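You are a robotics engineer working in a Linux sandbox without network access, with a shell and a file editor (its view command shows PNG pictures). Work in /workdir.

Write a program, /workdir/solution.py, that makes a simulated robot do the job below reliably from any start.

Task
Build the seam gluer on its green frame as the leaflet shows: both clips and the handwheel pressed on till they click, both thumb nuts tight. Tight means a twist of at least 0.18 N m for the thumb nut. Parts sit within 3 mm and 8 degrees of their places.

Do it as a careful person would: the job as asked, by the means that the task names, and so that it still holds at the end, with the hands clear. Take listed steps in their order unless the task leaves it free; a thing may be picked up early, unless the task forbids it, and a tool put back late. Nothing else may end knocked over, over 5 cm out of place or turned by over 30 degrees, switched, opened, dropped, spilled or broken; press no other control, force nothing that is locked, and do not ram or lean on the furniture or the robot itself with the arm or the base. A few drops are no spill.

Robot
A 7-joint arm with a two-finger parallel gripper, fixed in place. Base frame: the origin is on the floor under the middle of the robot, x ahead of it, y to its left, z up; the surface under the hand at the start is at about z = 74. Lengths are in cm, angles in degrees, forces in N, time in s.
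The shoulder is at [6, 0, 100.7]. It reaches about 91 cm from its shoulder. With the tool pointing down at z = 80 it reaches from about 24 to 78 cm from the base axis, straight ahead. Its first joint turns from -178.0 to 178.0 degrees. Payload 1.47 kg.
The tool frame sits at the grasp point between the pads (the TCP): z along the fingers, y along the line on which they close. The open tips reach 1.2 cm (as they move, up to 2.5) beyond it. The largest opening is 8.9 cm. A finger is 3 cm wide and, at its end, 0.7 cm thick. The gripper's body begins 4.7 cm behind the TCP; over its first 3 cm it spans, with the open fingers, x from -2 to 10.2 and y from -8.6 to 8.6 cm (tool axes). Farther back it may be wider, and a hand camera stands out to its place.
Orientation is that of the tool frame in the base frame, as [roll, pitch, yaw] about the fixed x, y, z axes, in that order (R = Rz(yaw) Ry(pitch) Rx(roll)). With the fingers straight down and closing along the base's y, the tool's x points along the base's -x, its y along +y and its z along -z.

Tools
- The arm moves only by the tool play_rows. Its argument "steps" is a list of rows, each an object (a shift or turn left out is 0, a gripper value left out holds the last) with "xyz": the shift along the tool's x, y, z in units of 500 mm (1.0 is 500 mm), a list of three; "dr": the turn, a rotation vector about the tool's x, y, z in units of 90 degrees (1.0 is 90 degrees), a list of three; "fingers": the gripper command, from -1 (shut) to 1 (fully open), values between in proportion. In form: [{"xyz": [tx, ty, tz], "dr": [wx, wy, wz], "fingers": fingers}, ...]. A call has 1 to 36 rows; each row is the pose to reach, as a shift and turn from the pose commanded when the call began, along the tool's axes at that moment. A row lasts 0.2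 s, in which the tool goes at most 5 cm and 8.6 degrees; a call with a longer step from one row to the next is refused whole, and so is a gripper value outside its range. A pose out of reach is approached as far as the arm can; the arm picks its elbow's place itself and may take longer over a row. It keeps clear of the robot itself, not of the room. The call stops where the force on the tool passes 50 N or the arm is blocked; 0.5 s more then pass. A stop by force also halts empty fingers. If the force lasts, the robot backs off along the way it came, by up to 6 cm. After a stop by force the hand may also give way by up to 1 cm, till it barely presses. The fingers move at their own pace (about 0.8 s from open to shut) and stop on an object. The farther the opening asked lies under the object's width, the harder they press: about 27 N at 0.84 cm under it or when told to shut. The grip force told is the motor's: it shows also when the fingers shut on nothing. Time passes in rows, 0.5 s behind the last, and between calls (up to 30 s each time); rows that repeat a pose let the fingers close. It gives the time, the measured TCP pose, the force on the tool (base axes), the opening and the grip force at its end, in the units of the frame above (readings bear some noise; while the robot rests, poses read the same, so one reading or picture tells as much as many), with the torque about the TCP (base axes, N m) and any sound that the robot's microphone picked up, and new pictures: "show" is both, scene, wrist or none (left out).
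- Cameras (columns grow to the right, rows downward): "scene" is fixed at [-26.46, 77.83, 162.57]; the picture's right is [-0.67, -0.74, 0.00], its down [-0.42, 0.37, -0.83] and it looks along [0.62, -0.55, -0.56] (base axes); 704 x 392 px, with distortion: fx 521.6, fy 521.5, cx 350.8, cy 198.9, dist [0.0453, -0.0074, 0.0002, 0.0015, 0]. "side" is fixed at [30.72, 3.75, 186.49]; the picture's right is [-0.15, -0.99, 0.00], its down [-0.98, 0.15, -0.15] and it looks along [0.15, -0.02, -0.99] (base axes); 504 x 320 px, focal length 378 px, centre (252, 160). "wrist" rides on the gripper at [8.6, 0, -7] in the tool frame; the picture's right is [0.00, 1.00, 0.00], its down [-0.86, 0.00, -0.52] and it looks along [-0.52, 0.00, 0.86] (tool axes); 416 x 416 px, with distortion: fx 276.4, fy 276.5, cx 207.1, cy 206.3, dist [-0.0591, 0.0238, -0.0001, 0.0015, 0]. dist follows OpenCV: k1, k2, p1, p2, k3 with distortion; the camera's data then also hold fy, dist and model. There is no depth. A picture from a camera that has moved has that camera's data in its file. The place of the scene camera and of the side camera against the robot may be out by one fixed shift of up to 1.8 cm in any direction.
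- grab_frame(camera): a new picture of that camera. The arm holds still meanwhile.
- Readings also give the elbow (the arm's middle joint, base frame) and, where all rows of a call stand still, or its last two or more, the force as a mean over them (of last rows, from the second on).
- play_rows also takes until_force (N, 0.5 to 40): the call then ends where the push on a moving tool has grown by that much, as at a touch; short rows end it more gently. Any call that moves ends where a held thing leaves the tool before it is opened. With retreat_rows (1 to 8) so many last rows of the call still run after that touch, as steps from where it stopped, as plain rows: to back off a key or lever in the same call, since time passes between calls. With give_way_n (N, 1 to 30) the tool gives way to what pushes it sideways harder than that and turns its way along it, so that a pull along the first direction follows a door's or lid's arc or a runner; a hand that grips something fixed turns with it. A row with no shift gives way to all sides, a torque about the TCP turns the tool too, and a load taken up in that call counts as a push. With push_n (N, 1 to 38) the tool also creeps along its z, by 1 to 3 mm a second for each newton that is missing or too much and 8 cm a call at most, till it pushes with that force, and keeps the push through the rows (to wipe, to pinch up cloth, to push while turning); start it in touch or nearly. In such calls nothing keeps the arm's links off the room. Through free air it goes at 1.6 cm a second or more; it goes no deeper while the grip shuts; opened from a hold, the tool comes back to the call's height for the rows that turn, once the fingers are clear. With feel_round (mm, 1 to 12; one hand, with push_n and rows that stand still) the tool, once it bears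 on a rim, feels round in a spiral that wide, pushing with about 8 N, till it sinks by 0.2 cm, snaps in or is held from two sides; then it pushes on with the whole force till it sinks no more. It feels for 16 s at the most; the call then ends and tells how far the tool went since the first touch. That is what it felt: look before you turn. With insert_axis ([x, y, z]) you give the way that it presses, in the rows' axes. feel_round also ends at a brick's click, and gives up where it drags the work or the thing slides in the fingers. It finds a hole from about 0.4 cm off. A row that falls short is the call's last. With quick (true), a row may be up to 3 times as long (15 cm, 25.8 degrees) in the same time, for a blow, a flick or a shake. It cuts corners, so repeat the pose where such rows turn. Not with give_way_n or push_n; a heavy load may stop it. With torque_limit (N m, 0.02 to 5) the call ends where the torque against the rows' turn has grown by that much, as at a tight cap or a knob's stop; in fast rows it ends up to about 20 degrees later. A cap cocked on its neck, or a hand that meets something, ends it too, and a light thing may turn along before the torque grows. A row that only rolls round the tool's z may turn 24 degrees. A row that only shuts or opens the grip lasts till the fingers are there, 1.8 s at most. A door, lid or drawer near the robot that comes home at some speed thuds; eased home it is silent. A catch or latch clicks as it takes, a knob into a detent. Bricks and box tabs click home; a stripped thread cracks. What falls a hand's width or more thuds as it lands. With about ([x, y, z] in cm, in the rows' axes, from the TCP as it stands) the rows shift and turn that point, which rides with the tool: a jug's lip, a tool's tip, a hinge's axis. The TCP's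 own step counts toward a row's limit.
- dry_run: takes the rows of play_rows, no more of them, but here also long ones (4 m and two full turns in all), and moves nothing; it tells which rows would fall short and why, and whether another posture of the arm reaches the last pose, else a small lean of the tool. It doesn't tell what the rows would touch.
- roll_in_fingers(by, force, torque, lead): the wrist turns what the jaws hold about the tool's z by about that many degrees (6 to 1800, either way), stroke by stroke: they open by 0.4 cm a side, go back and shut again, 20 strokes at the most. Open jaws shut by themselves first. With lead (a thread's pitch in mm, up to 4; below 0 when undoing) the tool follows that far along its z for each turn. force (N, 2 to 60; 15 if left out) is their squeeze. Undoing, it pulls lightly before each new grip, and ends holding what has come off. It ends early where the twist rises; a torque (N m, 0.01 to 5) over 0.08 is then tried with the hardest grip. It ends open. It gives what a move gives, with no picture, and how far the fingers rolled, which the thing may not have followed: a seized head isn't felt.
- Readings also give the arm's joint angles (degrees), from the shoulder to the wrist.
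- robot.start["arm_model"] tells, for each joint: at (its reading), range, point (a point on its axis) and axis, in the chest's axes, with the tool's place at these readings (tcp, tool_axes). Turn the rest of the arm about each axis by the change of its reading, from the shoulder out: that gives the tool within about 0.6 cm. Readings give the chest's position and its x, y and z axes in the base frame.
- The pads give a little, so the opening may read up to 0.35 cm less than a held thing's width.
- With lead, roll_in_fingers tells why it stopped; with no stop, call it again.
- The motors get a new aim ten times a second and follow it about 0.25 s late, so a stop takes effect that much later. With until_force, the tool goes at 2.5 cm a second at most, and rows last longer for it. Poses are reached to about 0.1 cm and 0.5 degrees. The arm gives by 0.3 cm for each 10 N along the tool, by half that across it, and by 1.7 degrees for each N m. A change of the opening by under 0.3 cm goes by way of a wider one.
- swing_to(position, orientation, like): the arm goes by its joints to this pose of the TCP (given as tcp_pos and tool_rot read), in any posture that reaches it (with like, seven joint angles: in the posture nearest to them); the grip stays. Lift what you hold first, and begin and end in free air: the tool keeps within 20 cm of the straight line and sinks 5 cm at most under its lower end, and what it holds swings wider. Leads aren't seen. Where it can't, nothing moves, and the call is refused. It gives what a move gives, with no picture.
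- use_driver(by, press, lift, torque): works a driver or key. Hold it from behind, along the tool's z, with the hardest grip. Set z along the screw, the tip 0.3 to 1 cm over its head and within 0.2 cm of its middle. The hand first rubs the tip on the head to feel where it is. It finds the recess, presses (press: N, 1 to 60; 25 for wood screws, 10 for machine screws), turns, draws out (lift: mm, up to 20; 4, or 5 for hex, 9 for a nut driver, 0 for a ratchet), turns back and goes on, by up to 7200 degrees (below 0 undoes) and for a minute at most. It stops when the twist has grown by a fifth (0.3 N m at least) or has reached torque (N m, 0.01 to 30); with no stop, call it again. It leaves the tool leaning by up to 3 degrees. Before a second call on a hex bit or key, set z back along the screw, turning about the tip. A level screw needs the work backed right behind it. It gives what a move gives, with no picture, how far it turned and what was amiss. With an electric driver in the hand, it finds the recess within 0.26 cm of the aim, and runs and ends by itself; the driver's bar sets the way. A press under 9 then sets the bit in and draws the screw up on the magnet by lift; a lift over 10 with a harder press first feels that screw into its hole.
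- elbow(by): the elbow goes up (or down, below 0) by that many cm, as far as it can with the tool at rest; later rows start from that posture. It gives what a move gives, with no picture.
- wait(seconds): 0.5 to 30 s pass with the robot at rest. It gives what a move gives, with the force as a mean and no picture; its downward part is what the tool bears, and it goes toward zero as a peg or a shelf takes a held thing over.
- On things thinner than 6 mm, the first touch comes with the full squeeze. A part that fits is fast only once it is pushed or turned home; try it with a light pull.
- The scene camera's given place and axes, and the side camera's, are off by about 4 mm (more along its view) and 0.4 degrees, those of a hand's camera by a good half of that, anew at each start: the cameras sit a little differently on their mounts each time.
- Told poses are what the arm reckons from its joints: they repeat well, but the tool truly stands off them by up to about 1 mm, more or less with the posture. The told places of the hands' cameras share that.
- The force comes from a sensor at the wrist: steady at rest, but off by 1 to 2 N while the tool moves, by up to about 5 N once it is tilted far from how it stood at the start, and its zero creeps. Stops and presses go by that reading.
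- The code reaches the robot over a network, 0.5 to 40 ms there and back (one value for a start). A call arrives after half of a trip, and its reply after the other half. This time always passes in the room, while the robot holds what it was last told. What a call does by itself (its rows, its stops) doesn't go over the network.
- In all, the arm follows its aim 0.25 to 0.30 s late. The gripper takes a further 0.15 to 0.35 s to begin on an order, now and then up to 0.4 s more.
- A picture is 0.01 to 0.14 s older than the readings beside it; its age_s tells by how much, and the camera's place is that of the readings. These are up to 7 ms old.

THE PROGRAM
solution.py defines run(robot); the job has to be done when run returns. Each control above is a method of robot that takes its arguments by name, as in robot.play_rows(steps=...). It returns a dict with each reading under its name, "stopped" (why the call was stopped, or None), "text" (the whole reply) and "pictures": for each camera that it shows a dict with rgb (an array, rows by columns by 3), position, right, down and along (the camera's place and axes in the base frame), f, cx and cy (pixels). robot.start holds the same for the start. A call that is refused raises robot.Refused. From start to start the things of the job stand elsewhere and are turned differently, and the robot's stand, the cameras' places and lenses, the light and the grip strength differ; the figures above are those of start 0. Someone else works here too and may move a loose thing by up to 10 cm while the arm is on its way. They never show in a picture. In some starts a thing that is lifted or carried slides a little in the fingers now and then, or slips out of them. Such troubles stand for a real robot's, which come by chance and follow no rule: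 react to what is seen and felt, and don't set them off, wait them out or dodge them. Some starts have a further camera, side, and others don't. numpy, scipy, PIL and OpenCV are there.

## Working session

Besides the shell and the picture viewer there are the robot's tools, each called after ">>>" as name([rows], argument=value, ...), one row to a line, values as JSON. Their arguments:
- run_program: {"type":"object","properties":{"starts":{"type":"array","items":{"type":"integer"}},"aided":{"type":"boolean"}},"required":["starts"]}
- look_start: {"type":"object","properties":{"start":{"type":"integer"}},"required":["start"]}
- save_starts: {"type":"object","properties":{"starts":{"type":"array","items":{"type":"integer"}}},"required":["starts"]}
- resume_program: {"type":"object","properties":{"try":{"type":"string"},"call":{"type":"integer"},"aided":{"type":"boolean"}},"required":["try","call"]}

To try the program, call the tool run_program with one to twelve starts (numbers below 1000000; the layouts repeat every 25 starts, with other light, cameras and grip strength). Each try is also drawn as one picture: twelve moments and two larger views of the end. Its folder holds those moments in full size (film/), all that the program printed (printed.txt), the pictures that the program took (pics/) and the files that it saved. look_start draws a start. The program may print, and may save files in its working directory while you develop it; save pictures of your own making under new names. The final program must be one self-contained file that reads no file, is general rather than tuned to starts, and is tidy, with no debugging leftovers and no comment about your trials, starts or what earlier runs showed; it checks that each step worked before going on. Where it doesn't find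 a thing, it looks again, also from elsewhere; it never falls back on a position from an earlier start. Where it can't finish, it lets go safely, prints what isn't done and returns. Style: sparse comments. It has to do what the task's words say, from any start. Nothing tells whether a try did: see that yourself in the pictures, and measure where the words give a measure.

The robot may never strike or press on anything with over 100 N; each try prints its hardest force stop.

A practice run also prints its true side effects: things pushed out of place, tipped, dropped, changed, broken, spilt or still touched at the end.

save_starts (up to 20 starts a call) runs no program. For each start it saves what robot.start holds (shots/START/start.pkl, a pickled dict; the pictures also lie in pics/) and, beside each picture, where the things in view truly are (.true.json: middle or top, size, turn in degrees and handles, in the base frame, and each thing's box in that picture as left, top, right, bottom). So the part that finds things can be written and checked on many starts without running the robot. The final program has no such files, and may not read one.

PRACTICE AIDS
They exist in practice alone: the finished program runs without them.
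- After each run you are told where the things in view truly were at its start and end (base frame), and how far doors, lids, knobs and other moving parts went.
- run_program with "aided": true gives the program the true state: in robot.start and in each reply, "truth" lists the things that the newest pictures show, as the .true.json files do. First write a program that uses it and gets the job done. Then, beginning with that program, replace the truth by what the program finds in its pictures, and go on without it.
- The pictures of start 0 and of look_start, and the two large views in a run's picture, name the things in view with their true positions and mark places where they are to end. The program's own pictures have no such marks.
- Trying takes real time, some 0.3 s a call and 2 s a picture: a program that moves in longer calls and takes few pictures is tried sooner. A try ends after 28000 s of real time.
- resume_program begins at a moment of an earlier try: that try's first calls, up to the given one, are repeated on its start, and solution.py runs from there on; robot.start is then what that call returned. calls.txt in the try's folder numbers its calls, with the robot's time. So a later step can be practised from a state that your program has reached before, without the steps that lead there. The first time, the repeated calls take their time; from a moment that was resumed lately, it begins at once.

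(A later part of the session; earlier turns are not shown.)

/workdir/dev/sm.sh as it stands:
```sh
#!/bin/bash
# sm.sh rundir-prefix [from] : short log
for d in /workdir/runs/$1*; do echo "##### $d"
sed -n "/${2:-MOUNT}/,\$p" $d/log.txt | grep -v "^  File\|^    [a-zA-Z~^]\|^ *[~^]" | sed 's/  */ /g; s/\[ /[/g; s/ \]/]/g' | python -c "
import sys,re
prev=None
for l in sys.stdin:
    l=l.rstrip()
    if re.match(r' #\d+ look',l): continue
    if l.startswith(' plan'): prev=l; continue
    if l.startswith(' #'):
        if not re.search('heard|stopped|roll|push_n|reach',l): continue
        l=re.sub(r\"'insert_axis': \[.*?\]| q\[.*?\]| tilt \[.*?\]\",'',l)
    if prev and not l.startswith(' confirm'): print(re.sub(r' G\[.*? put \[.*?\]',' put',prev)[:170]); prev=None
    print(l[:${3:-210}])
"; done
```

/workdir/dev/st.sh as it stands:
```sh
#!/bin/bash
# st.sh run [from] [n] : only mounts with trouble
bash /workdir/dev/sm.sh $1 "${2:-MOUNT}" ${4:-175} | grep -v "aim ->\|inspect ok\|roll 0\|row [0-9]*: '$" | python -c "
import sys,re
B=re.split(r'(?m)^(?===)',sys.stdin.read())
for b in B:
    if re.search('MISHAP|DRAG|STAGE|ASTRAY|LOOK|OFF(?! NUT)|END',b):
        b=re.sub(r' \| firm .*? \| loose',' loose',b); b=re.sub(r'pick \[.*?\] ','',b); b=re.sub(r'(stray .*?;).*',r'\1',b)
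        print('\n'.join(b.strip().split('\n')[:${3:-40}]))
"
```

>>> run_program(starts=[1,4,7,9], aided=true)

```text
start 1: the program ran to its end; ended at 1997 s after 723 calls; force stops 0; side effects: none; picture: runs/035_start1/film.png
truly, at the start (base frame, cm): low bronze bearing middle [57.8, 28.9, 74.9], turned 51.0 degrees; low bronze bearing middle [38.7, 3.7, 74.9], turned -112.0 degrees; tall white bearing middle [68.9, 1.0, 75.9], turned 125.0 degrees; tall white bearing middle [52.0, 26.0, 75.9], turned 50.0 degrees; black pressure block middle [44.7, 13.6, 75.0], turned 113.0 degrees; black pressure block middle [66.2, 16.5, 75.0], turned 71.0 degrees; steel paste roller middle [49.4, -26.3, 77.5], turned 0.0 degrees; red rubber roller middle [56.9, -25.2, 77.5], turned 0.0 degrees; brass metering rod middle [63.4, -24.1, 77.4], turned 0.0 degrees; paste pan middle [69.0, 28.3, 75.8], turned -19.0 degrees; feed table middle [53.3, 41.3, 75.7], turned -90.0 degrees; yellow delivery plate middle [64.0, 41.1, 75.8], turned -97.0 degrees; blue side guide middle [54.0, 15.6, 74.6], turned -113.0 degrees; blue side guide middle [32.5, 23.4, 74.6], turned 99.0 degrees; orange clip middle [55.0, -39.9, 74.7], turned 100.0 degrees; thumb nut middle [78.2, -38.9, 74.7], turned 143.0 degrees
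truly, at the end (base frame, cm): low bronze bearing middle [57.0, 5.7, 78.9], turned 90.0 degrees; low bronze bearing middle [56.9, -9.1, 78.9], turned -90.0 degrees; tall white bearing middle [57.0, -9.2, 81.7], turned 90.0 degrees; tall white bearing middle [57.1, 5.7, 81.7], turned 90.0 degrees; black pressure block middle [57.0, -9.2, 84.7], turned 90.0 degrees; black pressure block middle [57.1, 5.7, 84.7], turned 90.0 degrees; steel paste roller middle [57.0, -2.7, 79.8], turned 180.0 degrees; red rubber roller middle [57.1, -1.8, 83.6], turned 180.0 degrees; brass metering rod middle [59.8, -0.6, 80.6], turned 0.0 degrees; paste pan middle [57.0, -1.8, 76.8], turned 90.0 degrees; feed table middle [51.5, -1.7, 81.7], turned -90.0 degrees; yellow delivery plate middle [63.2, -1.7, 81.4], turned -90.0 degrees; blue side guide middle [51.4, -6.2, 82.6], turned -90.0 degrees; blue side guide middle [51.5, 2.7, 82.6], turned 90.0 degrees; orange clip middle [57.0, 5.7, 86.5], turned 90.0 degrees; thumb nut middle [50.1, 2.7, 83.9], turned -152.0 degrees
injected drop; trying again
injected drop; trying again
injected drop; trying again
injected drop; trying again
injected drop; trying again
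injected drop; trying again
a move fell short (stopped in row 5: the held thing left the tool; the commanded pose is now the measured one); trying again

start 4: the program ran to its end; ended at 2052 s after 575 calls; force stops 0; side effects: none; picture: runs/035_start4/film.png
truly, at the start (base frame, cm): low bronze bearing middle [54.3, 34.6, 74.9], turned -16.0 degrees; low bronze bearing middle [55.4, 23.9, 74.9], turned -7.0 degrees; tall white bearing middle [60.9, 30.3, 75.9], turned -71.0 degrees; tall white bearing middle [36.9, 30.2, 75.9], turned 55.0 degrees; black pressure block middle [37.3, 12.7, 75.0], turned 2.0 degrees; black pressure block middle [69.6, 3.6, 75.0], turned 164.0 degrees; steel paste roller middle [49.4, -21.3, 77.5], turned 0.0 degrees; red rubber roller middle [56.9, -20.2, 77.5], turned 0.0 degrees; brass metering rod middle [63.4, -19.1, 77.4], turned 0.0 degrees; paste pan middle [71.3, 21.5, 75.8], turned -109.0 degrees; feed table middle [53.3, 46.3, 75.7], turned -90.0 degrees; yellow delivery plate middle [70.0, 41.5, 74.4], turned -117.0 degrees; blue side guide middle [83.7, 37.4, 74.6], turned -151.0 degrees; blue side guide middle [42.8, 17.7, 74.6], turned -5.0 degrees; orange clip middle [75.3, -36.0, 74.7], turned -85.0 degrees; thumb nut middle [70.8, -7.7, 74.7], turned 69.0 degrees
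truly, at the end (base frame, cm): low bronze bearing middle [57.1, 10.7, 78.9], turned -90.0 degrees; low bronze bearing middle [57.0, -4.1, 78.9], turned -90.0 degrees; tall white bearing middle [60.9, 30.3, 75.9], turned -71.0 degrees; tall white bearing middle [36.9, 30.2, 75.9], turned 55.0 degrees; black pressure block middle [37.3, 12.7, 75.0], turned 2.0 degrees; black pressure block middle [69.6, 3.6, 75.0], turned 164.0 degrees; steel paste roller middle [57.0, 2.1, 79.8], turned 0.0 degrees; red rubber roller middle [56.9, -20.2, 77.5], turned 0.0 degrees; brass metering rod middle [61.1, 5.8, 76.4], turned 2.0 degrees; paste pan middle [57.0, 3.3, 76.8], turned -92.0 degrees; feed table middle [53.3, 46.3, 75.7], turned -90.0 degrees; yellow delivery plate middle [70.0, 41.5, 74.4], turned -117.0 degrees; blue side guide middle [83.7, 37.4, 74.6], turned -151.0 degrees; blue side guide middle [42.8, 17.7, 74.6], turned -5.0 degrees; orange clip middle [75.3, -36.0, 74.7], turned -85.0 degrees; thumb nut middle [70.8, -7.7, 74.7], turned 69.0 degrees
injected drop; trying again
injected drop; trying again

start 7: the program ran to its end; ended at 2405 s after 963 calls; force stops 0; side effects: none; picture: runs/035_start7/film.png
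truly, at the start (base frame, cm): low bronze bearing middle [54.4, 8.1, 74.9], turned 145.0 degrees; low bronze bearing middle [41.1, 35.1, 74.9], turned 168.0 degrees; tall white bearing middle [71.0, 20.6, 75.9], turned -15.0 degrees; tall white bearing middle [83.3, 31.9, 75.9], turned 47.0 degrees; black pressure block middle [37.3, -5.4, 75.0], turned -101.0 degrees; black pressure block middle [65.4, 10.8, 75.0], turned 134.0 degrees; steel paste roller middle [54.4, -31.3, 77.5], turned 0.0 degrees; red rubber roller middle [61.9, -30.2, 77.5], turned 0.0 degrees; brass metering rod middle [68.4, -29.1, 77.4], turned 0.0 degrees; paste pan middle [73.6, 8.0, 75.8], turned -91.0 degrees; feed table middle [56.2, 29.2, 75.1], turned -70.0 degrees; yellow delivery plate middle [69.4, 34.5, 75.8], turned -92.0 degrees; blue side guide middle [36.6, 22.8, 74.6], turned 55.0 degrees; blue side guide middle [83.8, 17.2, 74.6], turned 103.0 degrees; orange clip middle [65.7, -40.6, 74.7], turned 115.0 degrees; thumb nut middle [43.1, -9.0, 74.7], turned 123.0 degrees
truly, at the end (base frame, cm): low bronze bearing middle [62.0, -14.1, 78.9], turned 90.0 degrees; low bronze bearing middle [62.0, 0.7, 78.9], turned 90.0 degrees; tall white bearing middle [62.0, -14.1, 81.7], turned -90.0 degrees; tall white bearing middle [62.0, 0.7, 81.7], turned 90.0 degrees; black pressure block middle [62.0, 0.7, 84.7], turned -90.0 degrees; black pressure block middle [62.0, -14.1, 84.7], turned -90.0 degrees; steel paste roller middle [62.0, -7.7, 79.8], turned 0.0 degrees; red rubber roller middle [62.1, -6.7, 83.6], turned -180.0 degrees; brass metering rod middle [64.8, -5.7, 80.6], turned 180.0 degrees; paste pan middle [62.0, -6.8, 76.8], turned 89.0 degrees; feed table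 middle [56.5, -6.7, 81.7], turned 90.0 degrees; yellow delivery plate middle [68.2, -6.7, 81.4], turned 90.0 degrees; blue side guide middle [56.4, -11.1, 82.6], turned 90.0 degrees; blue side guide middle [56.5, -2.2, 82.6], turned 90.0 degrees; orange clip middle [62.0, 0.7, 86.5], turned -89.0 degrees; thumb nut middle [55.1, -11.1, 83.9], turned 103.0 degrees
injected drop; trying again
injected drop; trying again
a move fell short (stopped in row 11: the held thing left the tool; the commanded pose is now the measured one); trying again
injected drop; trying again
a move fell short (stopped in row 16: the held thing left the tool; the commanded pose is now the measured one); trying again
the clip doesn't click and may be upside down; trying again
injected drop; trying again
the feed table slipped; trying again
a move fell short (stopped in row 14: the held thing left the tool; the commanded pose is now the measured one); trying again
injected drop; trying again

start 9: the program ran to its end; ended at 2434 s after 934 calls; force stops 0; side effects: none; picture: runs/035_start9/film.png
truly, at the start (base frame, cm): low bronze bearing middle [29.6, 25.4, 74.9], turned 57.0 degrees; low bronze bearing middle [69.2, 22.9, 74.9], turned 80.0 degrees; tall white bearing middle [36.5, 10.5, 75.9], turned -146.0 degrees; tall white bearing middle [41.9, 38.8, 75.9], turned -39.0 degrees; black pressure block middle [34.2, 39.7, 75.0], turned -177.0 degrees; black pressure block middle [77.7, 35.6, 75.0], turned -58.0 degrees; steel paste roller middle [49.4, -21.3, 77.5], turned 0.0 degrees; red rubber roller middle [56.9, -20.2, 77.5], turned 0.0 degrees; brass metering rod middle [63.4, -19.1, 77.4], turned 0.0 degrees; paste pan middle [71.1, 6.4,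 75.8], turned 129.0 degrees; feed table middle [49.4, 40.1, 75.2], turned -81.0 degrees; yellow delivery plate middle [64.3, 36.0, 74.4], turned -90.0 degrees; blue side guide middle [50.4, 19.0, 74.6], turned -89.0 degrees; blue side guide middle [42.5, 24.3, 74.6], turned -117.0 degrees; orange clip middle [73.0, -17.9, 74.7], turned 36.0 degrees; thumb nut middle [82.6, -24.7, 74.7], turned 134.0 degrees
truly, at the end (base frame, cm): low bronze bearing middle [57.0, 10.7, 78.9], turned 90.0 degrees; low bronze bearing middle [57.0, -4.1, 78.9], turned 90.0 degrees; tall white bearing middle [57.1, -4.2, 81.7], turned -90.0 degrees; tall white bearing middle [57.1, 10.7, 81.7], turned -90.0 degrees; black pressure block middle [57.1, -4.1, 84.7], turned 90.0 degrees; black pressure block middle [57.1, 10.7, 84.7], turned -90.0 degrees; steel paste roller middle [57.0, 2.3, 79.8], turned 0.0 degrees; red rubber roller middle [57.1, 3.4, 83.6], turned 0.0 degrees; brass metering rod middle [59.7, 4.4, 80.6], turned -180.0 degrees; paste pan middle [56.9, 3.4, 76.8], turned 90.0 degrees; feed table middle [51.5, 3.2, 81.7], turned 90.0 degrees; yellow delivery plate middle [63.3, 3.3, 81.4], turned -90.0 degrees; blue side guide middle [51.6, -1.1, 82.6], turned -90.0 degrees; blue side guide middle [51.5, 7.7, 82.6], turned -90.0 degrees; orange clip middle [57.0, -4.1, 86.5], turned 90.0 degrees; thumb nut middle [50.1, 7.7, 83.9], turned 176.0 degrees
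a move fell short (stopped in row 11: the held thing left the tool; the commanded pose is now the measured one); trying again
injected drop; trying again
injected drop; trying again
injected drop; trying again
injected drop; trying again
the grip on the feed table failed; trying again
injected drop; trying again
the robot refused a move (row 1 steps farther than a row can; nothing moved); trying again
a move fell short (stopped in row 5: the held thing left the tool; the commanded pose is now the measured one); trying again
a move fell short (stopped in row 11: the held thing left the tool; the commanded pose is now the measured one); trying again
```

```bash
cd /workdir/dev; for d in ../runs/035_*; do echo "== $d snaps $(grep -c 'heard: .*snap' $d/log.txt) pops $(grep -c 'heard: .*pop' $d/log.txt) unwind $(grep -c UNWIND $d/log.txt) audit $(grep -c AUDIT $d/log.txt) seat $(grep -c FELL $d/log.txt) $(grep END $d/log.txt)"; done; bash st.sh 035_start4 "MOUNT STEEL" 75 190; grep -B6 -A6 "refused a move" ../runs/035_start9/log.txt | cut -c1-260
```

```text
== ../runs/035_start1 snaps 3 pops 0 unwind 8 audit 5 seat 2 END real 2368s robot 1709 cpu 487
== ../runs/035_start4 snaps 0 pops 0 unwind 2 audit 2 seat 0 END real 2956s robot 1418 cpu 1340
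== ../runs/035_start7 snaps 3 pops 0 unwind 6 audit 7 seat 0 END real 2901s robot 2155 cpu 579
== ../runs/035_start9 snaps 3 pops 0 unwind 4 audit 7 seat 1 END real 2872s robot 2123 cpu 573
== MOUNT STEEL (-0.0, 0.0, 5.8) after call 96 real 399 robot 224
 confirm 0.48 moved [0. 0.06 0.] 0.1 T-E [0.03 0.09 0.13]
 plan STEEL at [49.37 -21.39 77.37] cost 1.2 yaw -90.3 tilt [-0.1 0.] w4.43 put yaw -90.1 tilt [-0. -0.] drop 0.0 direct
 INJECT at [-2.17 -6.68 20.5] yaw -90.0 tilt [0. -0.]
 MISHAP injected drop
 LOOK FOR STEEL
 stray [-5.27 -10.95 6.04] r[0. -35. 176.] 0.38 T-E [-0.03 -1.93 -0.78];
 stray [-5.27 -10.97 6.01] r[22.1 0. -0.2] 0.54 T-E [-0.01 0.13 0.09];
 AUDIT
 confirm 0.54 moved [-0.02 0.11 -0.1] 0.4 T-E [0.01 0.02 0.19]
 plan STEEL at [51.69 -8.72 79.41] cost 1.2 yaw -90.1 tilt [21.8 -0.] w4.43 put yaw -90.1 tilt [-0. -0.] drop 0.0 direct
 held 0.52 slid [-0.02 -0.02 -0.] 0.3 loose 0.58 [-0.03 -0.02 -0.16] 0.9 T-E [-0.02 0.06 0.12]
== MOUNT ROD (2.78, 0.0, 6.6) after call 142 real 553 robot 330
 confirm 0.69 moved [-0.02 0. -0.15] 0.4 T-E [0.01 0.17 0.11]
 plan ROD at [63.39 -19.27 77.29] cost 5.5 yaw -90.0 tilt [0.2 0.] w1.21 put yaw -90.1 tilt [-0. -0.] drop 1.3 direct
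 INJECT at [2.75 -0.01 20.5] yaw -90.1 tilt [0. -0.]
 MISHAP injected drop
 LOOK FOR ROD
 stray [4.11 1.37 4.36] r[0. 2.7 172.8] 0.42 T-E [0.11 2.25 -0.71];
 stray [4.01 1.36 3.88] r[-8.7 -0. -5.8] 0.61 T-E [-0.03 0.13 -0.03];
 AUDIT
 confirm 0.75 moved [-0.02 -0.02 -0.04] 0.2 T-E [-0.01 0.15 0.01]
 plan ROD at [61.11 5.55 77.59] NONE
 DRAG ROD
 rescue [4.9 10.84 4.52] yaw 90.0 tilt [-15. 0.] open 2.5 by [1.31 12.93 0.]
 LOOK FOR ROD
 stray [4.26 1.72 1.7] r[-0.2 0. -1.6] 0.67 T-E [-0. 0.16 -0.01];
 stray [4.29 1.7 1.71] r[-0.2 0. -1.6] 0.67 T-E [-0.03 0.18 -0.03];
 confirm 0.74 moved [-0.08 0.02 -0.09] 0.1 T-E [0.05 0.15 0.06]
 plan ROD at [61.25 5.95 75.54] NONE
 DRAG ROD
 rescue [4.48 11.37 3.76] yaw 90.0 tilt [-15. 0.] open 2.4 by [0.28 9. 0.]
 LOOK FOR ROD
 stray [4.27 1.73 1.7] r[-0.2 0. -1.4] 0.68 T-E [-0.01 0.24 -0.01];
 stray [4.29 1.74 1.72] r[-0.3 0. -1.4] 0.68 T-E [-0.03 0.23 -0.03];
 confirm 0.76 moved [-0.04 -0.01 -0.09] 0.1 T-E [0.02 0.24 0.05]
 plan ROD at [61.28 5.96 75.55] NONE
 DRAG ROD
 rescue [4.36 11.36 3.77] yaw -75.0 tilt [-14.5 -3.9] open 2.8 by [0.24 9. 0.]
 LOOK FOR ROD
 stray [4.26 1.74 1.68] r[-0.1 0. -1.5] 0.67 T-E [0. 0.23 0.01];
 stray [4.29 1.72 1.75] r[-0.3 0. -1.4] 0.68 T-E [-0.03 0.26 -0.06];
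 confirm 0.75 moved [-0.05 0.03 -0.09] 0.1 T-E [0.02 0.23 0.03]
 plan ROD at [61.28 5.97 75.57] NONE
 DRAG ROD
 rescue [4.91 11.18 3.8] yaw 60.0 tilt [-13. 7.5] open 3.6 by [0.24 9. 0.]
 LOOK FOR ROD
 stray [4.26 1.69 1.67] r[-0.2 0. -1.5] 0.66 T-E [-0.01 0.19 0.02];
 stray [4.29 1.69 1.79] r[-0.4 0. -1.5] 0.65 T-E [-0.03 0.19 -0.09];
 confirm 0.75 moved [-0.05 0.01 -0.1] 0.1 T-E [0.01 0.18 0.01]
 plan ROD at [61.29 5.92 75.59] NONE
 DRAG ROD
 rescue [4.48 12.54 3.78] yaw 90.0 tilt [-15. 0.] open 2.4 by [0.25 9. 0.]
 LOOK FOR ROD
 stray [4.26 1.67 1.7] r[-0.4 0. -1.4] 0.66 T-E [-0. 0.21 -0.01];
 stray [4.28 1.66 1.73] r[-0.3 0. -1.4] 0.67 T-E [-0.02 0.22 -0.04];
 confirm 0.75 moved [-0.04 0.02 -0.08] 0.2 T-E [0.01 0.19 0.03]
 plan ROD at [61.29 5.91 75.57] NONE
 DRAG ROD
 rescue [4.48 11.7 3.87] yaw -90.0 tilt [-40. 0.] open 2.4 by [0.24 9. 0.]
 LOOK FOR ROD
 stray [4.26 1.74 1.68] r[-0.4 0. -1.4] 0.65 T-E [-0. 0.24 0.01];
 stray [4.28 1.75 1.71] r[-0.3 0. -1.4] 0.68 T-E [-0.02 0.23 -0.03];
 confirm 0.75 moved [-0.04 -0.01 -0.05] 0.0 T-E [0.01 0.24 0.03]
 plan ROD at [61.29 5.96 75.57] NONE
 DRAG ROD
 rescue [4.05 12.52 3.79] yaw -75.0 tilt [-14.5 -3.9] open 2.8 by [0.24 9. 0.]
 #354 t1140 play 19 {'until_force': 14} -> [4.02 14.41 3.91] yaw -74.9 F[0.1 -0.3 0.2] w0.00 stopped in row 6: the held thing left the tool; the commanded pose is now the measured one
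 LOOK FOR ROD
 stray [4.26 1.69 1.7] r[-0.2 0. -1.5] 0.66 T-E [-0.01 0.19 -0.01];
 stray [4.28 1.68 1.75] r[-0.4 0. -1.5] 0.66 T-E [-0.02 0.19 -0.06];
 confirm 0.76 moved [-0.04 0.01 -0.1] 0.0 T-E [0.02 0.19 0.04]
 plan ROD at [61.28 5.91 75.56] NONE
 DRAG ROD
 rescue [5.53 12.16 3.77] yaw 60.0 tilt [-13. 7.5] open 3.6 by [0.26 9. 0.]
 #383 t1243 play 18 {'until_force': 14} -> [5.74 13.59 4.2] yaw 60.0 F[0.4 1.1 2.] w0.00 stopped in row 5: the held thing left the tool; the commanded pose is now the measured one
 LOOK FOR ROD
 stray [4.25 1.66 1.71] r[-0.4 0. -1.5] 0.65 T-E [0. 0.22 -0.02];
 stray [4.27 1.66 1.71] r[-0.4 0. -1.5] 0.66 T-E [-0.01 0.21 -0.02];
 confirm 0.75 moved [-0.04 0.01 -0.05] 0.1 T-E [0.03 0.2 0.03]
 plan ROD at [61.27 5.9 75.57] NONE
 DRAG ROD
 rescue [3.58 11.79 4.13] yaw -60.0 tilt [-26. -15.] open 3.7 by [0.27 9. 0.]
 LOOK FOR ROD
 stray [4.22 1.66 1.67] r[-0.3 0. -1.6] 0.65 T-E [0.04 0.22 0.02];
 stray [4.25 1.7 1.71] r[-0.5 0. -1.7] 0.66 T-E [0. 0.17 -0.02];
 confirm 0.75 moved [-0.03 -0.01 -0.06] 0.2 T-E [0.04 0.19 0.04]
   #719 t1665 play 13 {'until_force': 6} -> [  6.24 -40.76   4.04] yaw 60.1 tilt [-11.1   6.2] F[-0.1 -1.  -0.4] w4.09 q[-31   3 -17  61 -81] 
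   #720 t1667 play 6 {'until_force': 5} -> [  6.2  -40.68   2.92] yaw 60.1 tilt [-11.    6.3] F[-0.3 -1.  -0.2] w4.09 q[-31   3 -18  60 -81] 
   #721 t1668 play 2  -> [  6.2  -40.69   3.05] yaw 60.1 tilt [-11.5   6.1] F[-0.5 -0.8  0.1] w2.55 q[-31   3 -18  60 -80] 
   #722 t1670 play 5  -> [  6.17 -40.64   9.89] yaw 59.9 tilt [-11.2   6.5] F[-0.4 -0.9 -1.2] w2.55 q[-31   3 -17  68 -82] 
  INJECT at [-5.6  -7.58 20.5 ] yaw 60.0 tilt [ 0. -0.]
   #723 t1671 play 10  -> [  2.11 -28.24  20.7 ] yaw 60.2 tilt [-0.2 -0.3] F[0.4 0.9 0.7] w0.00 q[-34  11  -5  67 -82] stopped in row 7: the held thing left the tool; the commanded pose is now the measured one
  MISHAP the robot refused a move (row 1 steps farther than a row can; nothing moved)
  LOOK FOR NUT
   #724 t1676 play 22  -> [  1.63 -31.74  21.3 ] yaw -100.0 tilt [-0.  -0.1] F[-0.3 -0.5 -0.2] w8.89 q[-17 -15   7  70  68] 
   #725 look
   #726 t1679 play 10  -> [  4.34 -31.21  21.47] yaw -29.1 tilt [-0.1  0.2] F[-0.1 -0.3 -0.1] w8.89 q[-24  -3   2  72   2] 
   #727 look
   #728 t1682 play 10  -> [  5.22 -31.14  21.51] yaw 40.6 tilt [-0.1  0.2] F[-0.2 -0.6 -0.3] w8.89 q[-32   8  -4  74 -64] 
```

```bash
cd /workdir; ls; wc -l src/*.py 2>/dev/null || wc -l dev/src/*.py; ls runs | tail -8
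```

```text
data
dev
out
pics
runs
shots
solution.py
src
src_022
src_024
src_027
src_028
src_034
src_old
start0
    80 src/a_base.py
   132 src/b_shapes.py
   287 src/c_fit.py
   151 src/d_parts.py
    41 src/e_hand.py
   338 src/f_scene.py
   153 src/g_arm.py
   361 src/h_plan.py
   521 src/i_work.py
  2064 total
034_start18
034_start19
034_start20
034_start21
035_start1
035_start4
035_start7
035_start9
```

```bash
cd /workdir; grep -n "#" runs/035_start4/log.txt | cut -c1-220 | grep -n -i -A25 "rescue" | head -120
```

```text
(no output)
```

```bash
cd /workdir; cat src/a_base.py src/b_shapes.py src/d_parts.py src/e_hand.py
```

```text
"""Builds the seam gluer. Lengths are in cm, angles in degrees, poses are 4 x 4 matrices."""
import bisect
import collections
import copy
import functools
import itertools
import re

import cv2
import numpy as np
from scipy import ndimage
from scipy.spatial import cKDTree
from scipy.spatial.transform import Rotation

EX, EY, EZ = np.eye(3)


# ---------------------------------------------------------------- poses

def pose(p=(0, 0, 0), R=None):
    T = np.eye(4)
    T[:3, 3] = p
    if R is not None:
        T[:3, :3] = R
    return T


def shift(x=0.0, y=0.0, z=0.0):
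    return pose((x, y, z))


def raised(T, by):
    return shift(z=by) @ T


def turn(axis, degrees):
    return pose(R=cv2.Rodrigues(np.radians(degrees) * np.asarray(axis, float))[0])


def inv(T):
    return pose(-T[:3, :3].T @ T[:3, 3], T[:3, :3].T)


def apply(T, P):
    return np.asarray(P, float) @ T[:3, :3].T + T[:3, 3]


def rotvec(R):
    return Rotation.from_matrix(R[:3, :3]).as_rotvec()


def angle(A, B):
    return np.degrees(2 * np.arcsin(min(np.linalg.norm(A[:3, :3] - B[:3, :3]) / 8 ** 0.5, 1)))


def gap(A, B):
    return np.linalg.norm(A[:3, 3] - B[:3, 3])


def heading(v):
    return np.degrees(np.arctan2(v[1], v[0]))


def wrap(a):
    return (a + 180) % 360 - 180


def unit(v):
    return v / np.maximum(np.linalg.norm(v, axis=-1, keepdims=True), 1e-9)


def nudge(T, d):
    """T shifted by d[:3] and turned about its own origin by d[3:] (radians)."""
    return pose(T[:3, 3] + d[:3], cv2.Rodrigues(np.asarray(d[3:], float))[0] @ T[:3, :3])


def reading_pose(reply):
    return pose(reply["tcp_pos"], Rotation.from_euler("xyz", reply["tool_rot"], degrees=True).as_matrix())


# ---------------------------------------------------------------- shapes

def rect(u0, u1, v0, v1):
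    return [(u0, v0), (u1, v0), (u1, v1), (u0, v1)]


def arc(u, v, r, a0, a1, n):
    return [(u + r * np.cos(a), v + r * np.sin(a)) for a in np.radians(np.linspace(a0, a1, n))]


def circle(u, v, r, n=16):
    return arc(u, v, r * (1 + 3.3 / n ** 2), 0, 360, n + 1)[:-1]


class Prism:
    """An outline with holes, drawn out along one axis; the outline uses the other two in their order."""

    def __init__(self, axis, lo, hi, outline, *holes):
        self.order = [a for a in range(3) if a != axis] + [axis]
        self.lo, self.hi = min(lo, hi), max(lo, hi)
        self.rings = []
        for k, ring in enumerate((outline,) + holes):
            ring = np.array(ring, float)
            after = np.roll(ring, -1, 0)
            area = np.sum(ring[:, 0] * after[:, 1] - ring[:, 1] * after[:, 0])
            self.rings.append(ring if (area > 0) == (k == 0) else ring[::-1])
        self.a = np.vstack(self.rings)
        self.d = np.vstack([np.roll(r, -1, 0) - r for r in self.rings])
        self.low = self.lift([*self.a.min(0), self.lo])
        self.high = self.lift([*self.a.max(0), self.hi])

    def lift(self, P):
        return np.asarray(P, float)[..., np.argsort(self.order)]

    def covers(self, uv):
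        s = (uv[:, 1:2] - self.a[:, 1]) / np.where(self.d[:, 1] == 0, 1e-12, self.d[:, 1])
        return ((s >= 0) & (s < 1) & (self.a[:, 0] + s * self.d[:, 0] > uv[:, :1])).sum(1) % 2 == 1

    def contains(self, P):
        out = np.all((P > self.low) & (P < self.high), 1)
        out[out] = self.covers(P[out][:, self.order[:2]])
        return out

    def cuts(self, P, D, near, far):
        """Which of the rays P + t D meet it while they are in its box, from t = near to far."""
        p, d, near, far = P[:, self.order[:2]], D[:, self.order[:2]], near[:, None], far[:, None]
        wu, wv = self.a[:, 0] - p[:, :1], self.a[:, 1] - p[:, 1:]
        det = d[:, :1] * self.d[:, 1] - d[:, 1:] * self.d[:, 0] + 1e-12
        t, s = (wu * self.d[:, 1] - wv * self.d[:, 0]) / det, (wu * d[:, 1:] - wv * d[:, :1]) / det
        return ((t > near) & (t < far) & (s >= 0) & (s <= 1)).any(1) | self.covers(p + d * (near + far) / 2)

    def edges(self):
        """Each edge as its two ends and the normals of its two faces."""
        for ring in self.rings:
            d = unit(np.roll(ring, -1, 0) - ring)
            normal = np.c_[d[:, 1], -d[:, 0], 0 * d[:, 0]]
            for k, a in enumerate(ring):
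                b = ring[(k + 1) % len(ring)]
                yield self.lift([[*a, self.lo], [*b, self.lo], normal[k], -EZ])
                yield self.lift([[*a, self.hi], [*b, self.hi], normal[k], EZ])
                yield self.lift([[*a, self.lo], [*a, self.hi], normal[k], normal[k - 1]])


def box(x0, x1, y0, y1, z0, z1):
    return Prism(2, z0, z1, rect(x0, x1, y0, y1))


def spindle(*steps):
    """Round steps (radius, from, to) along y."""
    return [Prism(1, a, b, circle(0, 0, r, 24)) for r, a, b in steps]


class Shape:
    """A union of prisms, with points along its edges; mute picks points that aren't to be matched."""

    def __init__(self, prisms, step=0.2, mute=None):
        self.prisms = prisms
        self.boxes = np.array([[p.low for p in prisms], [p.high for p in prisms]])
        self.plain = np.array([len(p.a) == 4 and not p.d.prod(1).any() for p in prisms])
        self.low, self.high = self.boxes[0].min(0), self.boxes[1].max(0)
        rows = []
        for a, b, n1, n2 in itertools.chain(*(p.edges() for p in prisms)):
            n = max(1, int(np.linalg.norm(b - a) / step))
            rows += [(a + (b - a) * (k + 0.5) / n, unit(b - a), n1, n2) for k in range(n)]
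        P, tangent, n1, n2 = np.array(rows).transpose(1, 0, 2)
        sharp = np.sum(n1 * n2, 1) < 0.8
        ahead, side1, side2 = (self.contains(P + 0.02 * d) for d in (n1 + n2, n1 - n2, n2 - n1))
        keep = np.where(sharp, np.where(ahead, ~(side1 & side2), side1 == side2), ~ahead)
        self.wire = P[keep]
        if mute:
            keep &= ~mute(P)
        fold = (sharp & ahead)[:, None]
        out = np.where(fold & side1[:, None], n2 - n1, np.where(fold & side2[:, None], n1 - n2, n1 + n2))
        self.P, self.tangent, self.n1, self.n2 = P[keep], tangent[keep], n1[keep], n2[keep]
        self.sharp, self.outside = sharp[keep], (P + 0.02 * out)[keep]

    def skin(self):
        """Points just under the surface, about evenly spread."""
        step = np.clip(np.linalg.norm(self.high - self.low) / 25, 0.2, 0.4)
        P = np.vstack([np.stack(np.meshgrid(*(np.linspace(a + 0.04, b - 0.04, int((b - a) / step) + 2)
                                              for a, b in zip(p.low, p.high))), -1).reshape(-1, 3) for p in self.prisms])
        P = P[self.contains(P)]
        return P[~np.all([self.contains(P + s * 0.7 * step * e) for e in np.eye(3) for s in (1, -1)], 0)]

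    def cloud(self):
        return np.vstack([self.wire, self.skin])

    def contains(self, P):
        return np.any([p.contains(P) for p in self.prisms], 0)

    def hides(self, P, eye):
        D, near, far = eye - P + 1e-9, 0.0, 1.0
        for k in range(3):
            t0, t1 = (self.boxes[:, :, k, None] - P[:, k]) / D[:, k]
            near, far = np.maximum(near, np.minimum(t0, t1)), np.minimum(far, np.maximum(t0, t1))
        crossed = near < far
        out = crossed[self.plain].any(0)
        for i in np.flatnonzero(crossed.any(1) & ~self.plain):
            k = np.flatnonzero(crossed[i] & ~out)
            out[k] = self.prisms[i].cuts(P[k], D[k], near[i, k], far[i, k])
        return out

    def seen_from(self, eye):
        """The edge points in sight, and which of them lie on the outline."""
        f1, f2 = (np.sum(n * (eye - self.P), 1) > 0 for n in (self.n1, self.n2))
        k = np.flatnonzero(np.where(self.sharp, f1 | f2, f1 != f2))
        k = k[~self.hides(self.outside[k], eye)]
        return k, (f1 != f2)[k]




# ---------------------------------------------------------------- the kit

def slider(height, top, bottom):
    def outline(w):
        return ([(-w, 0)] + (arc(0, 0, 0.53, 180, 0, 7) if bottom else []) + [(w, 0), (w, height)]
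                + (arc(0, height, 0.53, 0, -180, 7) if top else []) + [(-w, height)])
    return Shape([Prism(1, -0.96, -0.675, outline(1.6)), Prism(1, -0.675, 0.675, outline(1.06)),
                  Prism(1, 0.675, 0.96, outline(1.6))], 0.15)


def slab(x, y, height, bore, holes):
    return Shape([Prism(2, 0, height, rect(-x, x, -y, y), *(circle(u, v, bore) for u, v in holes))], 0.2)


def rounded(x, y, r):
    return [p for k, (u, v) in enumerate(((1, 1), (-1, 1), (-1, -1), (1, -1)))
            for p in arc(u * (x - r), v * (y - r), r, 90 * k, 90 * k + 90, 4)]


def roller(radius, tail):
    return Shape(spindle((0.45, -tail, -6.35), (0.73, -6.35, -5), (radius, -5, 5), (0.73, 5, 6.35), (0.45, 6.35, 8.6)))


def frame_shape():
    prisms = [box(-9.8, 8.2, -9, 9, 0, 0.93)]
    upright = [(-2.2, 0.93), (3.99, 0.93), (3.99, 7.57), (3.85, 7.57), (3.29, 6.97), (3.29, 6.16), (2.2, 6.16),
               (2.2, 11.65), (1.1, 11.65), (1.1, 3.93), (-1.1, 3.93), (-1.1, 11.65), (-2.2, 11.65)]
    for s in (1, -1):
        prisms += [Prism(1, s * 6.83, s * 8.01, upright),
                   box(-7.88, -3.55, s * 3.7, s * 5.12, 0.93, 7.35), box(5.0, 7.41, s * 3.7, s * 5.12, 0.93, 6.9),
                   Prism(1, -3, 3, rect(min(s * 3.05, s * 3.45), max(s * 3.05, s * 3.45), 0.93, 1.55)),
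                   box(-2, 2, s * 5.83, s * 6.23, 0.93, 1.55)]
        prisms += [Prism(2, z0, z1, circle(x, s * y, r, 12)) for x, y, r, z0, z1 in (
            (1.66, 7.42, 0.26, 11.65, 12.5), (-1.66, 7.42, 0.26, 11.65, 12.5), (-6.92, 4.4, 0.28, 7.35, 10.55),
            (-4.12, 4.4, 0.25, 7.35, 9.35), (6.23, 4.4, 0.25, 6.9, 8.12))]
    return Shape(prisms, 0.3, lambda P: (abs(P[:, 2] - 11.45) < 0.35) & (abs(P[:, 1]) > 6))


class Kind:
    """A sort of thing. colour bounds its tint; twins names its axes of half turns, a capital that of any turn."""

    def __init__(self, name, shape, colour, twins="z", count=1):
        self.name, self.shape, self.colour, self.count = name, shape, np.float32(colour), count
        self.middle, self.size = (shape.low + shape.high) / 2, shape.high - shape.low
        self.round = next(("XYZ".index(a) for a in twins if a.isupper()), None)
        axes = [np.eye(3)["xyz".index(a)] for a in twins if a.islower()]
        self.twins = [np.eye(4)] + [pose(self.middle) @ turn(axis, 180) @ pose(-self.middle) for axis in axes]
        self.lookalikes = [np.eye(4)]
        self.grey = colour in (METAL, WHITE, BLACK)
        self.plans = {}

    def flipped(self, T):
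        return T @ pose(self.middle) @ turn(EX, 180) @ pose(-self.middle)

    def painted(self, P):
        """Which of these points have its colour: of a roller only the barrel."""
        return abs(P[:, 1]) < (5.1 if self.round == 1 else np.inf)

    def lying(self, R, level):
        """The pose with this turn that rests on the level."""
        return shift(z=level - apply(R, self.shape.wire)[:, 2].min()) @ R

    def nearest_twin(self, T, like):
        """Of the poses that look the same as T, the one turned least from like."""
        twins = [T @ S for S in self.twins]
        if self.round is not None:
            a, b = (self.round + 1) % 3, (self.round + 2) % 3
            turns = [U[:3, :3].T @ like[:3, :3] for U in twins]
            twins = [U @ turn(np.eye(3)[self.round], heading((R[a, a] + R[b, b], R[b, a] - R[a, b]))) for U, R in zip(twins, turns)]
        return min(twins, key=lambda U: angle(U, like))

    def distinct(self, poses, distance, degrees, count):
        """The first so many poses that differ from those before them."""
        kept = []
        for T in poses:
            twins = (self.nearest_twin(U, T) for U in kept)
            if len(kept) < count and all(gap(T, U) > distance or angle(T, U) > degrees for U in twins):
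                kept.append(T)
        return kept

    def attitudes(self):
        """Turns that bring it within about 10 degrees of any way it can lie."""
        count = 5000 if self.round is None else 1200
        return Rotation.random(count // len(self.twins), 0).as_matrix()

    def span(self, rest):
        """The turn about the vertical after which it looks the same."""
        if self.round is not None:
            return 0 if abs(rest[2, self.round]) > 0.9 else 360 / len(self.twins)
        return 180 if any((rest @ S @ inv(rest))[2, 2] > 0.9 for S in self.twins[1:]) else 360

    def plan(self, rest):
        """Seen from above: points and directions of its lower edges, points on it and points around it."""
        key = rest.round(2).tobytes()
        if key not in self.plans:
            eye = apply(inv(rest), [60, 50, 1e4])
            k = self.shape.seen_from(eye)[0]
            P, tangent = apply(rest, self.shape.P[k]), self.shape.tangent[k] @ rest[:3, :3].T
            k = np.flatnonzero((abs(tangent[:, 2]) < 0.8) & (P[:, 2] < P[:, 2].min() + (4 if self is FRAME else 7)))
            k = k[np.linspace(0, len(k) - 1, 56).astype(int)]
            skin, wire = (Q[self.painted(Q)] for Q in (self.shape.skin, self.shape.wire))
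            skin = skin[~self.shape.hides(skin + 0.2 * unit(eye), eye)]
            skin, wire = apply(rest, skin[np.linspace(0, len(skin) - 1, 23).astype(int)]), apply(rest, wire)
            ways = np.c_[circle(0, 0, 1), np.zeros(16)]
            halo = wire[np.argmax(wire @ ways.T, 0)] + ways * (0.6 + 0.25 * np.ptp(P[k, 2]))
            self.plans[key] = P[k], tangent[k], skin, halo
        return self.plans[key]


GREEN = (-1.3, 0.1, -0.8, -0.2, -0.05, 0.35)
WOOD = (-0.9, 0.3, 0.15, 0.42, 0.15, 0.45)
METAL = (-0.5, 0.9, -0.08, 0.08, -0.14, 0.14)
BRASS = (-0.9, 0.6, 0.1, 0.36, 0.42, 0.95)
BLACK = (-2.0, -0.25, -0.1, 0.1, -0.25, 0.08)
WHITE = (0.1, 1.2, -0.05, 0.1, -0.08, 0.12)

FRAME = Kind("frame", frame_shape(), GREEN, "")
RACK = Kind("rack", Shape([box(-9.25, 9.25, -8, 8, 0, 0.45), box(-9.25, 9.25, 7, 8, 0.45, 2.9),
                           box(-9.25, 9.25, -8, -7, 0.45, 2.9)], 0.3), WOOD)
REST = Kind("plate rest", Shape([box(-7.5, 7.5, 2, 3, 0, 1.4), box(-7.5, 7.5, -3, -2, 0, 1.4),
                                 box(-1.2, 1.2, -2, 2, 0, 0.6)], 0.3), WOOD)
CRADLE = Kind("wheel cradle", Shape([box(-2.6, 2.6, -1.6, 1.6, 0, 1.2)], 0.3), WOOD)
PAN = Kind("paste pan", Shape([Prism(2, 0.3, 3.6, rounded(2.9, 5.7, 0.66), rounded(2.66, 5.46, 0.45)),
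                               Prism(2, 0, 0.3, rounded(2.9, 5.7, 0.66))], 0.25), METAL)
LOW = Kind("low bronze bearing", slider(1.8, True, False), (-1.2, 0.7, 0.08, 0.36, 0.28, 0.95), "z", 2)
TALL = Kind("tall white bearing", slider(3.8, True, True), WHITE, "xyz", 2)
BLOCK = Kind("black pressure block", slider(2.08, False, True), BLACK, "z", 2)
STEEL = Kind("steel paste roller", roller(2.2, 10.8), METAL, "Y")
RUBBER = Kind("red rubber roller", roller(1.6, 8.6), (-0.8, 0.2, 0.55, 1.2, -0.1, 0.25), "Yz")
ROD = Kind("brass metering rod", Shape(spindle((0.38, -8.25, -5), (0.54, -6.7, -6.3), (0.6, -5, 5), (0.38, 5, 8.25),
                                               (0.54, 6.3, 6.7), (0.78, 8.25, 10.4))), BRASS, "Y")
CLIP = Kind("orange clip", slab(2.4, 0.9, 1.4, 0.28, [(1.66, 0), (-1.66, 0)]),
            (-0.8, 0.3, 0.45, 0.8, 0.3, 0.8), "z", 2)
WHEEL = Kind("handwheel", Shape([Prism(1, -0.9, 0.9, circle(0, 0, 2.09, 24), circle(0, 0, 0.5)),
                                 Prism(1, -1.12, -0.9, circle(0, 0, 1.25, 24))]), BLACK, "Y")
PLATE = Kind("yellow delivery plate", slab(1.9, 5.6, 0.8, 0.34, [(0, 4.4), (0, -4.4)]),
             (-0.3, 0.6, -0.02, 0.24, 0.42, 1.05), "xyz")
FEED = Kind("feed table", slab(2.9, 5.6, 0.6, 0.355, [(u, v) for u in (1.4, -1.4) for v in (4.4, -4.4)]), METAL, "xyz")
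GUIDE = Kind("blue side guide", slab(2.7, 0.8, 1.2, 0.35, [(1.4, 0), (-1.4, 0)]),
             (-0.8, 0.4, -0.6, -0.2, -0.6, -0.2), "xyz", 2)
NUT = Kind("thumb nut", Shape([Prism(2, 0, 0.4, circle(0, 0, 0.7), circle(0, 0, 0.28)),
                               Prism(2, 0.4, 1.42, circle(0, 0, 1.28, 24), circle(0, 0, 0.28))], 0.15), BRASS, "Z", 2)
FRAME.lookalikes = [pose(FRAME.middle) @ turn(EZ, a) @ pose(-FRAME.middle) for a in (0, 90, 180, 270)]
for _kind in (STEEL, ROD, WHEEL):
    _kind.lookalikes += [shift(y=share * _kind.middle[1]) @ turn(EZ, 180) for share in (0, 2.3)]
for _kind in (LOW, TALL, BLOCK):
    _kind.lookalikes.append(turn(EZ, 90))
PARTS = (PAN, LOW, STEEL, ROD, TALL, RUBBER, BLOCK, CLIP, WHEEL, PLATE, FEED, GUIDE, NUT)


# ---------------------------------------------------------------- the hand

def fingertip(width):
    """How far the tips reach beyond the TCP at this opening."""
    return np.sqrt(5.5 ** 2 - (width / 2 - 0.9) ** 2) - 2.99


def hand_boxes(width):
    """The hand's room as low and high corners in tool axes; the first four are the fingers."""
    h, tip = width / 2, fingertip(width)
    sided = [(1.55, 0.72, tip - 1.0, tip), (1.55, 1.45, tip - 4.0, tip - 1.0),
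             (1.7, 2.3, tip - 4.8, tip - 4.0), (2.0, 4.2, -9.0, tip - 4.8)]
    boxes = [((-x, min(s * h, s * (h + t)), z0), (x, max(s * h, s * (h + t)), z1)) for x, t, z0, z1 in sided for s in (1, -1)]
    body = [((-2.0, -5.0, -6.2), (2.75, 5.0, -4.55)), ((-2.45, -5.0, -7.7), (3.1, 5.0, -6.2)),
            ((-3.8, -5.2, -17.0), (3.8, 5.2, -7.7)), ((-5.75, -1.7, -11.8), (-3.8, 1.7, -8.0)),
            ((-4.8, -4.8, -30.0), (4.8, 4.8, -17.0))]
    camera = [((6.4, -2.1, -10.4), (11.3, 2.1, -5.4)), ((3.0, -0.8, -13.5), (8.0, 0.8, -8.5))]
    return np.array(boxes + body + camera)


def corners(boxes):
    return np.where(np.array(list(itertools.product((0, 1), repeat=3)))[:, None], boxes[:, 1], boxes[:, 0])


@functools.lru_cache(32)
def finger_screen(width):
    """What of the hand can hide things from its camera."""
    h, tip = width / 2, fingertip(width)
    return Shape([box(-x, x, s * (h + t0), s * (h + t1), z0, z1) for s in (1, -1) for x, t0, t1, z0, z1 in (
        (1.62, 0.03, 0.8, tip - 4.2, tip + 0.05), (1.1, 0.8, 1.45, tip - 4.2, tip - 1.2), (1.8, 0, 2.0, -6, tip - 3.7),
        (1.8, 2.0, 4.0, -6, tip - 5))], 9)


def finger_shape(width):
    """The fingers, with only those edges that stand out against the table."""
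    h, tip = width / 2, fingertip(width)
    return Shape([box(-1.39, 1.61, s * h, s * (h + 0.68), tip - 4.2, tip - 0.22) for s in (1, -1)], 0.15,
                 lambda P: (P[:, 2] < tip - 3.5) | ((abs(P[:, 1]) > h + 0.6) & (P[:, 2] < tip - 1.2))
                 | ((P[:, 0] > 1.3) & (abs(P[:, 1]) < h + 0.6)))
```

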